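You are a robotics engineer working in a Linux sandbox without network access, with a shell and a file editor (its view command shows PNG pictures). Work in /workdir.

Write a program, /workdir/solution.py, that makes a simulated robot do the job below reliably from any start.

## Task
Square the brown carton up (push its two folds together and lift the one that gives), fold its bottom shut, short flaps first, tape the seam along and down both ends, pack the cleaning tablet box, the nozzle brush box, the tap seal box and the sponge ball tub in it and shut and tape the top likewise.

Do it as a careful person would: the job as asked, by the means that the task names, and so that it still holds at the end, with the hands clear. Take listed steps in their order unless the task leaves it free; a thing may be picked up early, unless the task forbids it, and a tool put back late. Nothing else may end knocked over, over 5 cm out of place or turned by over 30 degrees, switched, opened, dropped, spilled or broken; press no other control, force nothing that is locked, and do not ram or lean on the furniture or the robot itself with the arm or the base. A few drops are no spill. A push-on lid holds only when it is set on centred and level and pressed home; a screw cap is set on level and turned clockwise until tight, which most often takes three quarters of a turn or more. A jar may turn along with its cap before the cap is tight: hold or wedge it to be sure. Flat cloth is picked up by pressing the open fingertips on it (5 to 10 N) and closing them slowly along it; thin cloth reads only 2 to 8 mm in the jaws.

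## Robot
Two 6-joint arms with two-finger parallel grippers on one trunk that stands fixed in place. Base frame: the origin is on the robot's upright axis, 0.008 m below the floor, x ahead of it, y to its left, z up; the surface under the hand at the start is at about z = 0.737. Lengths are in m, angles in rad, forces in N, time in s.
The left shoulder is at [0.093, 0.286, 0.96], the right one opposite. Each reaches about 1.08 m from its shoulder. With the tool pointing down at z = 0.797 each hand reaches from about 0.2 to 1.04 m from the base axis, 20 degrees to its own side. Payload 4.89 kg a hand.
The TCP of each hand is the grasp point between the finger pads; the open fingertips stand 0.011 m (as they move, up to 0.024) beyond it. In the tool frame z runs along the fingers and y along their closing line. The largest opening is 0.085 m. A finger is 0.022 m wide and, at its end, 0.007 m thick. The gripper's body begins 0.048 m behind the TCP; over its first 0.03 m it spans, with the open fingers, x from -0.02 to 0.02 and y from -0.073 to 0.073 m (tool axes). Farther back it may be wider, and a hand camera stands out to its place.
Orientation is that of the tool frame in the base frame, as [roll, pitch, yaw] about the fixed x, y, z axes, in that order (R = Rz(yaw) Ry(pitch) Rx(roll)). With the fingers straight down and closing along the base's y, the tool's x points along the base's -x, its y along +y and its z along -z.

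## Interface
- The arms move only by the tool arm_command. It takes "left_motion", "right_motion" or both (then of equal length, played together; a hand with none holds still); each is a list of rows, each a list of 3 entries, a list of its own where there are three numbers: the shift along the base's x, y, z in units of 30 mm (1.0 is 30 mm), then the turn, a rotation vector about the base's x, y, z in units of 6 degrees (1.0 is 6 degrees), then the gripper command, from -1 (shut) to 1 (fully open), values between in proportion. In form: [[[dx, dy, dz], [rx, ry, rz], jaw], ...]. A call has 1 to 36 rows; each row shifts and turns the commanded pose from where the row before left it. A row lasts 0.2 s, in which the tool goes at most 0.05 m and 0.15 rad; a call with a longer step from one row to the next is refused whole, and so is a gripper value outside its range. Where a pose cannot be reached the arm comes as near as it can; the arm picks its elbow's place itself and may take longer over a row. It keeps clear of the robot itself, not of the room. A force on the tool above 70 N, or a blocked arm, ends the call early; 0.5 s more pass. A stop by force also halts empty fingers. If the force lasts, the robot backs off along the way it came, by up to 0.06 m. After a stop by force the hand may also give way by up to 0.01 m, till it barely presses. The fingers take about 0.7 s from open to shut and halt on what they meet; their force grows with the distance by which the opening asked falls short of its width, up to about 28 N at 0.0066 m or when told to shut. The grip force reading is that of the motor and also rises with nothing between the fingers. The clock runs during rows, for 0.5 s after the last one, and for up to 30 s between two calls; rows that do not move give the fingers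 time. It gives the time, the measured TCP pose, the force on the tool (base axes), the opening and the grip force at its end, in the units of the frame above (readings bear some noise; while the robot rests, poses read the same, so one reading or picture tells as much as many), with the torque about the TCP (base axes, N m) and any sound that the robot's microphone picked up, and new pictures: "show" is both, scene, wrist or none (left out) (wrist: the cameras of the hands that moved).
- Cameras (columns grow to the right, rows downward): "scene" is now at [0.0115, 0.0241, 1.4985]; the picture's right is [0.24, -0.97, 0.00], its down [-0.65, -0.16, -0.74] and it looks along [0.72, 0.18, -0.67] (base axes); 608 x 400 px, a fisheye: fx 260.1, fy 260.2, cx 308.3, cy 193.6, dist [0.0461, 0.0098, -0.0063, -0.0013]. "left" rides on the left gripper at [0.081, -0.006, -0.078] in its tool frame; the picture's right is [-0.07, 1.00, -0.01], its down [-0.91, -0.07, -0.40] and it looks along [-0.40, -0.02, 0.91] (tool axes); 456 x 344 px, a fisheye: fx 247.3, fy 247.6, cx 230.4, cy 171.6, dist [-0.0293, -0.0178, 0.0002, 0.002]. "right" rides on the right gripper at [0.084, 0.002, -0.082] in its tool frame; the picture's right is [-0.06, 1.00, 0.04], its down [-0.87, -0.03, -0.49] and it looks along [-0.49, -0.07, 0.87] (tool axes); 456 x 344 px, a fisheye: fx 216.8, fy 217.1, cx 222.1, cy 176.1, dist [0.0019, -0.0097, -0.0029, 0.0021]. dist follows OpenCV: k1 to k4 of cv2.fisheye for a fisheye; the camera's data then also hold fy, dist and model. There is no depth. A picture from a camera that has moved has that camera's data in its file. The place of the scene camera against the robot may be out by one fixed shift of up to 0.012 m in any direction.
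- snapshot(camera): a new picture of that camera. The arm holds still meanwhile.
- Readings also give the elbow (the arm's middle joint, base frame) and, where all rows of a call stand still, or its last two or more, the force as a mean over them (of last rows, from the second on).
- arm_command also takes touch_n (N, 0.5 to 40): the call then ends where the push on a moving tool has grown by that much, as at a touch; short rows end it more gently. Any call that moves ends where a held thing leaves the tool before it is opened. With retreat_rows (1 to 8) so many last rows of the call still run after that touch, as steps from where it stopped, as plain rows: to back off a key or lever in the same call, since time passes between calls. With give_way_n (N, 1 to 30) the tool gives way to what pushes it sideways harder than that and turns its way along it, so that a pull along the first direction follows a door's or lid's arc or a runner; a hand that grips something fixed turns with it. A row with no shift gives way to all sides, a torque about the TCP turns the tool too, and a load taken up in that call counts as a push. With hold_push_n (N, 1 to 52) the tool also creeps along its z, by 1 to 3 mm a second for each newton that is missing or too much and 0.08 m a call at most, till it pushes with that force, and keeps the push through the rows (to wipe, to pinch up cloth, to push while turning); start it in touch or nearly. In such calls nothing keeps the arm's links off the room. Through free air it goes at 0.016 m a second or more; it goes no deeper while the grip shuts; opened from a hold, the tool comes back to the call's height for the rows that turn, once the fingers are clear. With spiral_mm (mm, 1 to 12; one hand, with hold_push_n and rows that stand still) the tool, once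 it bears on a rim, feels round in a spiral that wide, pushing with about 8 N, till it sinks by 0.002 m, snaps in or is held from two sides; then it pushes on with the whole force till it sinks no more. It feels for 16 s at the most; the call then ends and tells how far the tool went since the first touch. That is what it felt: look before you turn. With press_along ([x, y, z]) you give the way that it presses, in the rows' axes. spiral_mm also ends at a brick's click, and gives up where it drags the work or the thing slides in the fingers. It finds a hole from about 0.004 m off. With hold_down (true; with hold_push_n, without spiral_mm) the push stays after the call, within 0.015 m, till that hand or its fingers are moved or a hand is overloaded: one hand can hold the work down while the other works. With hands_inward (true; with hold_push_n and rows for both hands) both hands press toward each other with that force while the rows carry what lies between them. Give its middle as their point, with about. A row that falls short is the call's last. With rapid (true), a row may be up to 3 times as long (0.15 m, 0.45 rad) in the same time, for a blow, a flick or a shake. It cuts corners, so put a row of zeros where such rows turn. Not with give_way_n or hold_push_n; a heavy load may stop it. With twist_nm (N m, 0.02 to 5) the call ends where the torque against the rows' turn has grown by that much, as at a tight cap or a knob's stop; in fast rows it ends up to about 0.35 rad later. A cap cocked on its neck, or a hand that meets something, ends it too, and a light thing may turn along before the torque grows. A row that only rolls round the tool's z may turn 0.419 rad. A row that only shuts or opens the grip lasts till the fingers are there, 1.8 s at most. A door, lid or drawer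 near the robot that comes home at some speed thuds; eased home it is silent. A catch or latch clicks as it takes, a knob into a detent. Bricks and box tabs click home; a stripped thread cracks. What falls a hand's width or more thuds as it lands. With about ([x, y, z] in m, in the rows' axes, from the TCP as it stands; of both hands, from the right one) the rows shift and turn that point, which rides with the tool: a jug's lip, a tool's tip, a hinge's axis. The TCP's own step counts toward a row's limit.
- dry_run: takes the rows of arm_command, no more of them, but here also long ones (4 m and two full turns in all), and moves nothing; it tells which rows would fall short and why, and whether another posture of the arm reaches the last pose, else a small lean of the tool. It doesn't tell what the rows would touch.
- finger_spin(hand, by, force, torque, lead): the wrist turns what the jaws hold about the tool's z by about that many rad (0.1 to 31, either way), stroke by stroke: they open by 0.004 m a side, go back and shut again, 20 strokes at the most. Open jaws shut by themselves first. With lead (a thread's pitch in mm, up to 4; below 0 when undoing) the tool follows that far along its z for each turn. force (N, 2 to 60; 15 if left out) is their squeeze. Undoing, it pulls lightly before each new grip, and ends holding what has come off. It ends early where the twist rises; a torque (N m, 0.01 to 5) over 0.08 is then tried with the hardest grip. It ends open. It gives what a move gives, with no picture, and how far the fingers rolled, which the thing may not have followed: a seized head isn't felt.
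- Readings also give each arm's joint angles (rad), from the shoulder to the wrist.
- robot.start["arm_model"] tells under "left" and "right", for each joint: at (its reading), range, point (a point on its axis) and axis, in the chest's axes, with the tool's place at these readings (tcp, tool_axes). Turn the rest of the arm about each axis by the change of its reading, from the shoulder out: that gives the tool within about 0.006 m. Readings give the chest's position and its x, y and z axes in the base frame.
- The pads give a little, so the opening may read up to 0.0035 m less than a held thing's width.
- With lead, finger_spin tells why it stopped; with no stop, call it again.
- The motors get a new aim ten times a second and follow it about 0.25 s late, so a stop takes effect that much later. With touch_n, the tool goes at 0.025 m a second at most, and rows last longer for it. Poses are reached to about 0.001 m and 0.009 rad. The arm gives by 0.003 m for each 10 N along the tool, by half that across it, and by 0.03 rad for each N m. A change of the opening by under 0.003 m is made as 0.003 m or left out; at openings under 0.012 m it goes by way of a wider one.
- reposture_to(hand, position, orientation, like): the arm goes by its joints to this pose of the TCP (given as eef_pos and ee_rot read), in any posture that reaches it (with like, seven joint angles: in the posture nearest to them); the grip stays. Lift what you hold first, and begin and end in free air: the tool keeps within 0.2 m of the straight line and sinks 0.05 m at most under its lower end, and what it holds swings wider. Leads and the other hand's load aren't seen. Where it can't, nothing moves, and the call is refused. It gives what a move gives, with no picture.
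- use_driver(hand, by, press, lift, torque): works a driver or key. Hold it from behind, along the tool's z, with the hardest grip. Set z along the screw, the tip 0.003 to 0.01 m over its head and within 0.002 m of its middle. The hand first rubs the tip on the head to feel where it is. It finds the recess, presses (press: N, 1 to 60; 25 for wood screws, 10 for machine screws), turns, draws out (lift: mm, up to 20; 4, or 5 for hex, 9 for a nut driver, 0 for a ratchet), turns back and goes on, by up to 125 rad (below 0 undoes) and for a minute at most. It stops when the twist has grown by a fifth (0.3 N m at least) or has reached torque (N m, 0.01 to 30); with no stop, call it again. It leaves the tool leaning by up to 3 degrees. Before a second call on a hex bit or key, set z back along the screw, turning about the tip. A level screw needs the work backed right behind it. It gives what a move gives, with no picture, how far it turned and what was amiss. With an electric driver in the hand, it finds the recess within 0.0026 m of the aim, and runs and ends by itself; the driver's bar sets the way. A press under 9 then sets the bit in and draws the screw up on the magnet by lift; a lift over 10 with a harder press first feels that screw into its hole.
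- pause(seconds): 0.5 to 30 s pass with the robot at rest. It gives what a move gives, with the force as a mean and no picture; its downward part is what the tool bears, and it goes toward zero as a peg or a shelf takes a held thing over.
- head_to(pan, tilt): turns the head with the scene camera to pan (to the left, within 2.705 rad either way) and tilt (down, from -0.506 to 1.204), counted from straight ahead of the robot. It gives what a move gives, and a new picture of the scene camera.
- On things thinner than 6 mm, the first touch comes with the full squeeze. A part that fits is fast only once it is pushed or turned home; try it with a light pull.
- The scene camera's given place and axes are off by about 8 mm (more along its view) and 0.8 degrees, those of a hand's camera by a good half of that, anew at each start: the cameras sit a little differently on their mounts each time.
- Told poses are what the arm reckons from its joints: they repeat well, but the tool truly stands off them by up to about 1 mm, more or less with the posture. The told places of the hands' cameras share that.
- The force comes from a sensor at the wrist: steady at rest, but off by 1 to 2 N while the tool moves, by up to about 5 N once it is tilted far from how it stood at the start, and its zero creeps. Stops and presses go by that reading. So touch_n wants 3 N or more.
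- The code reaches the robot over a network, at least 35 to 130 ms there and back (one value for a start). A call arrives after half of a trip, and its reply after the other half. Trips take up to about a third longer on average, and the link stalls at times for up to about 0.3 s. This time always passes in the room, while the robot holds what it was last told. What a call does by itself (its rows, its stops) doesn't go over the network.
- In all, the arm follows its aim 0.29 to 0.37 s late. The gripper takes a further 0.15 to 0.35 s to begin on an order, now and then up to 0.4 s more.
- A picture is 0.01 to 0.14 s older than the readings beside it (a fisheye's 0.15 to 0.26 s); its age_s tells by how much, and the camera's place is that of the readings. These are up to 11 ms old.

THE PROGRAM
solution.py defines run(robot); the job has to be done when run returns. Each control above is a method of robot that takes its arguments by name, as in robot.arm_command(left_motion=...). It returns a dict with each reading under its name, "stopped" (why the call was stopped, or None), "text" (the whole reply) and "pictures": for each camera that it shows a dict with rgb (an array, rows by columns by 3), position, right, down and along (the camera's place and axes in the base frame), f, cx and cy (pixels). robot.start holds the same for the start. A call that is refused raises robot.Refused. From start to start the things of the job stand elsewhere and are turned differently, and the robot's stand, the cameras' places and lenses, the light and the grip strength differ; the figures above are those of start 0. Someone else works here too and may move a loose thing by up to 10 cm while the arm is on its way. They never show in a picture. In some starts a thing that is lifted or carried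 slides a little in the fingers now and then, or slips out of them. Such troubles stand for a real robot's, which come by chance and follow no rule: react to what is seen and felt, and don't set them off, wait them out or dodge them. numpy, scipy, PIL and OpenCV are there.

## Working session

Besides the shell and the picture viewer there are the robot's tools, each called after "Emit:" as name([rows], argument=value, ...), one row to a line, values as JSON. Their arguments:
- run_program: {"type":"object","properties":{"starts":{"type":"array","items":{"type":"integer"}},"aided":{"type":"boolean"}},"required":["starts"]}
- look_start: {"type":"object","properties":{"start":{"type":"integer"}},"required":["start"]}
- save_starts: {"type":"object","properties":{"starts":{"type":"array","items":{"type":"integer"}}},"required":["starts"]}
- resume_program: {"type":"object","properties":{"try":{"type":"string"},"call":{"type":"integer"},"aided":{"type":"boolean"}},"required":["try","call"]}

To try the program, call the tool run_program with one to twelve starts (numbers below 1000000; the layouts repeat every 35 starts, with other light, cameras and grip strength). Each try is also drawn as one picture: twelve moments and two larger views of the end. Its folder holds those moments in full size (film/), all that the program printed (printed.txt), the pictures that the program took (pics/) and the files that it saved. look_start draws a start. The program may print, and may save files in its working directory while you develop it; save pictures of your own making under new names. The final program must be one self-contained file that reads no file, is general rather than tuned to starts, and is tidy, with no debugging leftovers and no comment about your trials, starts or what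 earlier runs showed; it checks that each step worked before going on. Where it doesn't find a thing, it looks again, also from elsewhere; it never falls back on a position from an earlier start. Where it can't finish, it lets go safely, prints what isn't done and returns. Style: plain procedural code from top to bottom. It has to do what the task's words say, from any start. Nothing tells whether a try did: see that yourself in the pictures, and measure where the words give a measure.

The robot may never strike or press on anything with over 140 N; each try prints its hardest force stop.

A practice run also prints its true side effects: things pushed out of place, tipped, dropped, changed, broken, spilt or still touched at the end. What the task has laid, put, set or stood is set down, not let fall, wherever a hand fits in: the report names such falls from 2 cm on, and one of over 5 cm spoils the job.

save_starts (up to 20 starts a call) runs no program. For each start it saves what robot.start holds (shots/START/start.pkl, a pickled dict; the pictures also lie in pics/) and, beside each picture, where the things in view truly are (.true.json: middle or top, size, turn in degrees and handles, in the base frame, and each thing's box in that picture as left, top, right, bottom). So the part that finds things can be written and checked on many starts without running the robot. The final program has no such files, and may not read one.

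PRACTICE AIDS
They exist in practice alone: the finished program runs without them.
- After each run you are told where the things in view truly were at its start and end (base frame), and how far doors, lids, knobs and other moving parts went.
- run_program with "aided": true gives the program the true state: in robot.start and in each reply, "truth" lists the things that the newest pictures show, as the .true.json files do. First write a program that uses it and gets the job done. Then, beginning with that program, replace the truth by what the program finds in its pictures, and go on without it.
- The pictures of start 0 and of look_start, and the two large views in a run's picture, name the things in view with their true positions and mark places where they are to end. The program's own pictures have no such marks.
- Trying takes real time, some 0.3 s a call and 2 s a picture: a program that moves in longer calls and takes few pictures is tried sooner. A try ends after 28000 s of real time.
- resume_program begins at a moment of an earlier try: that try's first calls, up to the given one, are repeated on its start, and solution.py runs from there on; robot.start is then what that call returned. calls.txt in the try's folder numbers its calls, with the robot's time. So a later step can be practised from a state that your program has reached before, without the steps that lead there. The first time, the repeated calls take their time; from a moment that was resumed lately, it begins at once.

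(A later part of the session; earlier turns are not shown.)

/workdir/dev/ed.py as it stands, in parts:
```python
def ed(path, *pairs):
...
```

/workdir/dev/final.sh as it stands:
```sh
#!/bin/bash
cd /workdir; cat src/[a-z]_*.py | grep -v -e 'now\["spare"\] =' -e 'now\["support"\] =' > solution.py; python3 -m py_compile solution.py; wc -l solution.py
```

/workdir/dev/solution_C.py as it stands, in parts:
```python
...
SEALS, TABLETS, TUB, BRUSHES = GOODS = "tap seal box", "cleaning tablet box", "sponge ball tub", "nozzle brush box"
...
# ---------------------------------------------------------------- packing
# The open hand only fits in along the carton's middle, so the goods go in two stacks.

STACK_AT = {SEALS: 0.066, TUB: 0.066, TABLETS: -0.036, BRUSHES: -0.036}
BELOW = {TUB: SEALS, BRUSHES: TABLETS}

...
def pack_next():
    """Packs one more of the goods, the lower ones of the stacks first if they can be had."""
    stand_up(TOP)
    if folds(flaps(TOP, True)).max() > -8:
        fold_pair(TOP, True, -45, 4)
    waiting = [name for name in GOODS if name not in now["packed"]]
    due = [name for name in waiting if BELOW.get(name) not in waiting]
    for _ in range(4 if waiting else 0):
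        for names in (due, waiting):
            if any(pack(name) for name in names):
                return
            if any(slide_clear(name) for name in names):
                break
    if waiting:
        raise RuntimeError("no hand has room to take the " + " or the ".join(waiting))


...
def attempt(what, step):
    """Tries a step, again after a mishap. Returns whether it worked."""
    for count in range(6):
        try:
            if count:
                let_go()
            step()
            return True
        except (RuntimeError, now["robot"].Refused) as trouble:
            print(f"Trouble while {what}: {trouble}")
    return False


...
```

View /workdir/dev/v.png

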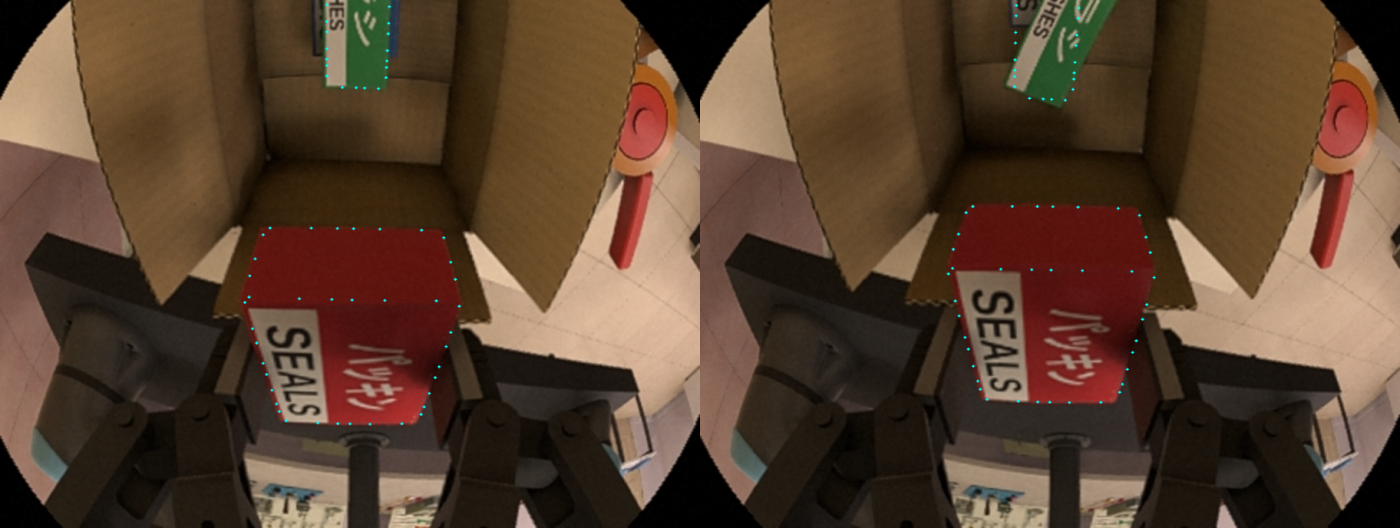

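```bash
cd /workdir && python3 - <<'E'
exec(open('dev/ed.py').read())
ed('src/i_pack.py', 'BELOW = {TUB: SEALS, BRUSHES: TABLETS}', 'GOES_AFTER = {SEALS: set(), TUB: {SEALS}, TABLETS: set(), BRUSHES: {TABLETS, SEALS}}',
   'if BELOW.get(name) not in waiting]', 'if GOES_AFTER[name].isdisjoint(waiting)]',
   '# The open hand only fits in along the carton\'s middle, so the goods go in two stacks.\n',
   '# The open hand only fits in along the carton\'s middle, so the goods go in two stacks.\n# The long brush box juts out toward the other stack, so it waits for the lower goods of both.\n')
ed('src/z_run.py', 'for count in range(6):', 'for count in range(8):')
E
grep -n BELOW src/*.py dev/t11.py dev/off.py; dev/final.sh; diff solution.py dev/solution_C.py; cat src/g_tape.py
```

```text
2078 solution.py
1930d1929
< # The long brush box juts out toward the other stack, so it waits for the lower goods of both.
1933c1932
< GOES_AFTER = {SEALS: set(), TUB: {SEALS}, TABLETS: set(), BRUSHES: {TABLETS, SEALS}}
---
> BELOW = {TUB: SEALS, BRUSHES: TABLETS}
2002c2001
<     due = [name for name in waiting if GOES_AFTER[name].isdisjoint(waiting)]
---
>     due = [name for name in waiting if BELOW.get(name) not in waiting]
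2058c2057
<     for count in range(8):
---
>     for count in range(6):


# ---------------------------------------------------------------- taping

TAIL, HANDLE, ROLLER_RADIUS = 0.045, 0.0224, 0.012
HEEL = 44  # With the hand tilted this far, the handle bears on the palm and the gun cannot sag in the jaws.
BY_HANDLE = dict(side=EITHER, camera=EITHER, tilt=(0, 15, 35), lag=(-2, 0, 2))
HOLDING = dict(ahead_x=(-0.09, -0.05, -0.02), ahead_lean=(-40, -15, 0), ahead_spin=(-35, 0, 35),
               aside_x=(-0.08, 0, 0.08), aside_lean_x=(-45, 0, 45), aside_lean_y=(0, 30, 55), aside_spin=(-60, 80, 220))


def gun_grip(tilt=HEEL, camera=1):
    return shift(-0.042 - 0.02 * sin(tilt), -0.0175, 0) @ turn(Y, -tilt) @ DOWN @ turn(Z, 90 - 90 * camera)


def roller_at(lid, x, z, pitch):
    """The gun upright over the seam, its roller's axle at x and z, its handle raised by pitch from the seam."""
    return lid @ shift(x, 0, z) @ turn(Y, pitch) @ turn(X, 90) @ shift(-ROLLER)


def strip(lid):
    """The gun's way up the first end and onto the lid, and from there along the seam and down the far end."""
    end = HALF[0]
    up_the_end = [(0.04, -TAIL), (0.001, -TAIL), (0.001, -0.008), (0.012, 0.003), (0.006, 0.013), (-0.008, 0.012),
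                  (-0.012, 0.0085), (-0.05, 0.0085)]
    down_the_end = [(-0.008, 0.006), (0.003, 0.006), (0.012, 0.006), (0.018, -0.003), (0.005, -0.003), (0.018, -0.003),
                    (0.018, -0.015), (0.005, -0.015), (0.005, -TAIL)]
    onto = [(end + x, z, 90) for x, z in up_the_end]
    along = [(end - 0.05, 0.008, 90), (0.02, 0.008, 87), (-0.02, 0.008, 77), (-0.04, 0.008, 70),
             (-0.06, 0.0075, 63), (-0.083, 0.007, 52.5)]
    along += [(-end - x, z, 42) for x, z in down_the_end]
    cut = [(-end - 0.006, -TAIL, 54), (-end - 0.04, -TAIL + 0.01, 60)]
    return [roller_at(lid, *np.transpose(part)) for part in (onto, along, cut)]


def holding_poses(lid, ahead_x, ahead_lean, ahead_spin, aside_x, aside_lean_x, aside_lean_y, aside_spin):
    """The free hand astride the seam ahead of the gun, and then beside the seam."""
    on_seam = lid @ shift(ahead_x, 0, -FINGERTIPS[0] * sin(ahead_lean))
    return (fingertips_at(on_seam @ turn(Z, ahead_spin), ahead_lean, 0, 0, 0.07),
            fingertips_at(lid @ shift(aside_x, 0.056, 0.005), aside_lean_x, aside_lean_y, aside_spin))


def rate_taping(lid, grip, **holding):
    onto, along, cut = strip(lid)
    routes = onto[..., [0, 6, 7, 7], :, :], np.concatenate([onto[..., 7:, :, :], along, cut, cut[..., 1:, :, :]], -3)
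    ahead, aside = holding_poses(lid, **holding)
    poses = shift(0, 0, vec(0.075, 0, 0, 0.03)) @ ahead, shift(0, 0, np.r_[0.03, [0] * 17, 0.04]) @ aside
    return np.hstack([rate({"left": route @ grip, "right": pose}, {"left": 0.022, "right": gap},
                           {"left": (inverse(grip), GUN_BALLS[:-2])}, [shut_box(lid)])
                      for route, pose, gap in zip(routes, poses, (0.07, 0))])


def rate_fetching(lid, gun):
    return rate({"left": gun @ gun_grip() @ WAY_IN}, {"left": 0.05}, work=[shut_box(lid, 0.065)])


def lay_out_work():
    """Works out where the carton has to stand for both seams to be taped, and where the gun is to lie meanwhile."""
    rim = balls_for(-vec(HALF[0], HALF[2], 0), vec(HALF[0], HALF[2], 0.03), 0.012)[:, :3]

    def rate_stand(x, y, yaw, **settings):
        room = np.min([box_distance(apply(on_table(x, y, yaw), rim), *box).min(-1) for box in loose_things()], 0)
        return np.hstack([room] + [rate_taping(on_table(x, y, yaw, height + SHUT), gun_grip(), **settings)
                                   for height in (SHUT, HALF[1])])

    def rate_rest(x, y, yaw):
        gun = on_table(x, y, yaw, GUN_HEIGHT)
        middles = apply(gun, GUN_BALLS[:, :3])
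        bench = now["table"], vec(0.03, 0.15, 0), vec(0.4, 0.6, 0.1)
        room = [(box_distance(middles, *box) - GUN_BALLS[:, 3]).min(-1) + slack
                for box, slack in ((bench, 0.025), (furniture()[1], 0), (furniture()[3], 0.012))]
        return np.hstack(room + [rate_fetching(now["stand"] @ shift(0, 0, HALF[1] + SHUT), gun)])

    with leaving_out("carton", "gun"):
        stand = choose("work on the carton", rate_stand, x=(0.11, 0.115, 0.2), y=(0.3, 0.38, 0.47),
                       yaw=(-160, -155 - heading(now["table"][:3, 0]), -80), **HOLDING)
        now["stand"] = on_table(stand["x"], stand["y"], stand["yaw"])
        rest = choose("lay the gun ready", rate_rest, x=(0.04, 0.07, 0.25), y=(0.05, 0.065, 0.13), yaw=(-70, 0, 35))
    now["gun's rest"] = rest["x"], rest["y"], rest["yaw"]


def gun_route(place, tilt, camera, lag):
    """The hand's route down to the gun's handle, along with it to a place and up again."""
    way = sliding("gun", *place, 2 ** lag)[..., [0, *range(7), 6], :, :]
    return way @ shift(0, 0, 0.011 * cos(2 * tilt)) @ gun_grip(tilt, camera) @ WAY_IN[[0, *[1] * 7, 0]]


def rate_gun_route(place, side, **settings):
    room = room_along(sliding("gun", *place, 2 ** settings["lag"]), GUN_BALLS)
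    return np.hstack([rate_either(side, gun_route(place, **settings), 0.05), np.maximum(room / 6 + 0.025, ROOM_NEEDED)])


def slide_gun(*place):
    """Takes the gun by its handle and draws it over the table to a place."""
    with leaving_out("gun"):
        chosen = choose("slide the gun", lambda **settings: rate_gun_route(place, **settings), **BY_HANDLE)
    hand = hand_on(chosen.pop("side"))
    now["gap"][hand] = 0.05
    close_on("gun", hand, gun_route(place, **chosen), HANDLE)
    poses = shift(0, 0, 0.001) @ gun_route(place, **chosen)[1:-1]
    play({hand: poses}, speed=0.025, spin=0.2, touch_n=12)
    note("gun", aim(hand) @ inverse(poses[0]) @ place_of("gun"))
    set_gaps(**{hand: 0.05})
    play({hand: [aim(hand) @ STAND_OFF]}, speed=0.08)
    see("gun")
    if not lies_near(place_of("gun"), on_table(*place, GUN_HEIGHT), 0.02, 10):
        raise RuntimeError("the gun does not lie where it should")


def retrieve_gun(rest):
    """Carries a gun that has strayed back to its rest. If no hand has room for that, it is slid and turned first."""
    def rate_carrying(gun, carrier):
        return rate_move(carrier, gun, gun_grip(np.full_like(carrier, HEEL)), rest, 0.05)

    def rate_place(x, y, yaw, carrier, **settings):
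        return np.hstack([rate_gun_route((x, y, yaw), **settings), room_along(sliding("gun", x, y, yaw), GUN_BALLS),
                          rate_carrying(on_table(x, y, yaw, GUN_HEIGHT), carrier)])

    with leaving_out("gun"):
        chosen, spare = search(lambda carrier: rate_carrying(place_of("gun"), carrier), carrier=EITHER)
    if spare < ROOM_NEEDED:
        x, y, yaw, _ = table_place("gun")
        with leaving_out("gun"):
            chosen = choose("take the gun", rate_place, x=(0.08, x, 0.4), y=(0.1, y, 0.7), yaw=yaw + vec(-170, 0, 170),
                            carrier=EITHER, **BY_HANDLE)
        slide_gun(chosen["x"], chosen["y"], chosen["yaw"])
    hand = hand_on(chosen["carrier"])
    make_way(other(hand), np.array([place_of("gun"), rest]) @ gun_grip() @ STAND_OFF)
    take("gun", hand, gun_grip(), 0.05, HANDLE, GUN_BALLS)
    put(rest)
    see("gun")


def fetch_gun(lid):
    """The left hand takes the gun to the seam's first end. Returns its grip, as seen there."""
    rest, grip = place_of("gun"), gun_grip()
    first = strip(lid)[0][0]
    make_way("right", [rest @ grip @ STAND_OFF, first @ grip])
    take("gun", "left", grip, 0.05, HANDLE, GUN_BALLS)
    carry(first)
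    gun = see_off_table("gun", measured("left") @ inverse(grip), "left")
    if gun is None or not lies_near(gun, first, 0.025, 14):
        raise RuntimeError("the gun does not sit right in the hand")
    now["load"]["left"] = inverse(measured("left")) @ gun, GUN_BALLS
    return inverse(gun) @ measured("left")


def bear_on(face, grip, give, free):
    """Presses the roller on a face of the carton (a frame with z out of it). Returns the grip as felt by that."""
    press("left", -face[:3, 2], 7, give, free, 0.02)
    gun = measured("left") @ inverse(grip)
    gap = apply(inverse(face) @ gun, ROLLER)[2] - ROLLER_RADIUS
    return inverse(shift(-gap * face[:3, 2]) @ gun) @ measured("left")


def draw_tape(end, grip):
    """The right hand holds the flaps shut; the left one draws tape up one end, along the seam and down the other."""
    lid = lid_frame()
    with leaving_out("carton"):
        holding = choose("tape the seam", lambda **holding: rate_taping(lid, grip, **holding), **HOLDING)
    now["gap"]["right"] = 0.07
    travel("right", shift(0, 0, 0.075) @ holding_poses(lid, **holding)[0])
    look_again("carton")
    ahead, aside = holding_poses(lid_frame(), **holding)
    play({"right": shift(0, 0, vec(0.075, -0.009)) @ ahead}, speed=0.05)
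    note_folds(flaps(end, True), 90)
    look_again("carton")
    lid, free = lid_frame(), feel("left")
    onto, along, cut = strip(lid)
    play({"left": onto[:2] @ grip}, speed=0.04)
    grip = bear_on(lid @ shift(HALF[0], 0, 0) @ turn(Y, 90), grip, 0.0014, free)
    for part in (onto[1:7], onto[6:]):
        play({"left": part @ grip}, speed=0.04)
        grip = bear_on(lid, grip, 0.00045, free)
    play({"right": [shift(0, 0, 0.03) @ ahead]}, speed=0.05)
    now["gap"]["right"] = 0
    travel("right", shift(0, 0, 0.03) @ aside)
    play({"right": [shift(0, 0, -0.008) @ aside]}, speed=0.05)
    play({"left": along @ grip}, speed=0.05)
    play({"left": cut @ grip}, speed=0.05, spin=0.25)
    play({"right": [shift(0, 0, 0.04) @ aside]}, speed=0.08)


def check_tape(end):
    """Looks from both ends whether the flaps stay shut and the tape shows, redder or shinier than the board."""
    lid, contrasts = lid_frame(), []
    band = np.array([(HALF[0], 0, -z) for z in (0.012, 0.02, 0.028)]
                    + [(x, 0, -0.002) for x in (0.1, 0.08, 0.06, 0.04, 0.02)])
    for side in SIDE.values():
        out = lid @ turn(Z, 90 - 90 * side)
        hand = go_and_view(HANDS, apply(out, band[3]), distance=(0.17, 0.2, 0.28), elevation=(35, 50, 62),
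                           bearing=heading(out[:3, 0]) + vec(-35, 0, 35),
                           facing=heading(out[:3, 0]) + vec(120, 180, 240))
        picture, = take_pictures(hand)
        points = apply(into_camera(picture) @ out, band[:, None] + np.outer([-0.01, 0.01, -0.045, 0.045], Y))
        tones, _ = sample(picture, cv2.GaussianBlur(picture["tones"], (0, 0), 1.5), points)
        change = tones[:, :2] - tones[:, 2:]
        contrasts += list(np.maximum(change[..., 0] - change[..., 1], np.linalg.norm(change, axis=-1) / 3).min(1))
    now["support"] = np.array(contrasts)
    see("carton", with_folds(flaps(end, True), SET * 90))
    if folds(flaps(end, True)).min() < 80 or np.sort(contrasts)[1] < 0.04:
        now["taped"].remove(end)
        raise RuntimeError("the tape does not lie along the seam and down both ends")
    note_folds(np.r_[flaps(end, False), flaps(end, True)], 90)


def tape_seam(end):
    rest = on_table(*now["gun's rest"], GUN_HEIGHT)
    if np.linalg.norm((place_of("carton") - rest)[:2, 3]) < 0.22:
        stand_up(end)
    if not lies_near(place_of("gun"), rest, 0.025, 12):
        retrieve_gun(rest)
    stand_up(end, 0.005)
    if end not in now["taped"]:
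        grip = fetch_gun(lid_frame())
        draw_tape(end, grip)
        now["taped"].add(end)
        make_way("right", [rest @ grip @ STAND_OFF, aim("left")])
        put(rest)
    check_tape(end)


def put_gun_back():
    """Slides the parcel clear of the table's edge and of the gun's place, and the gun back there."""
    slide_carton(on_table(0.18, max(now["gun's place"][1] + 0.33, 0.42),
                          heading(now["stand"][:3, 0] @ now["table"][:3, :3])))
    slide_gun(*now["gun's place"])
```

```bash
cd /workdir && cp solution.py dev/solution_D.py
```

```text
(no output)
```

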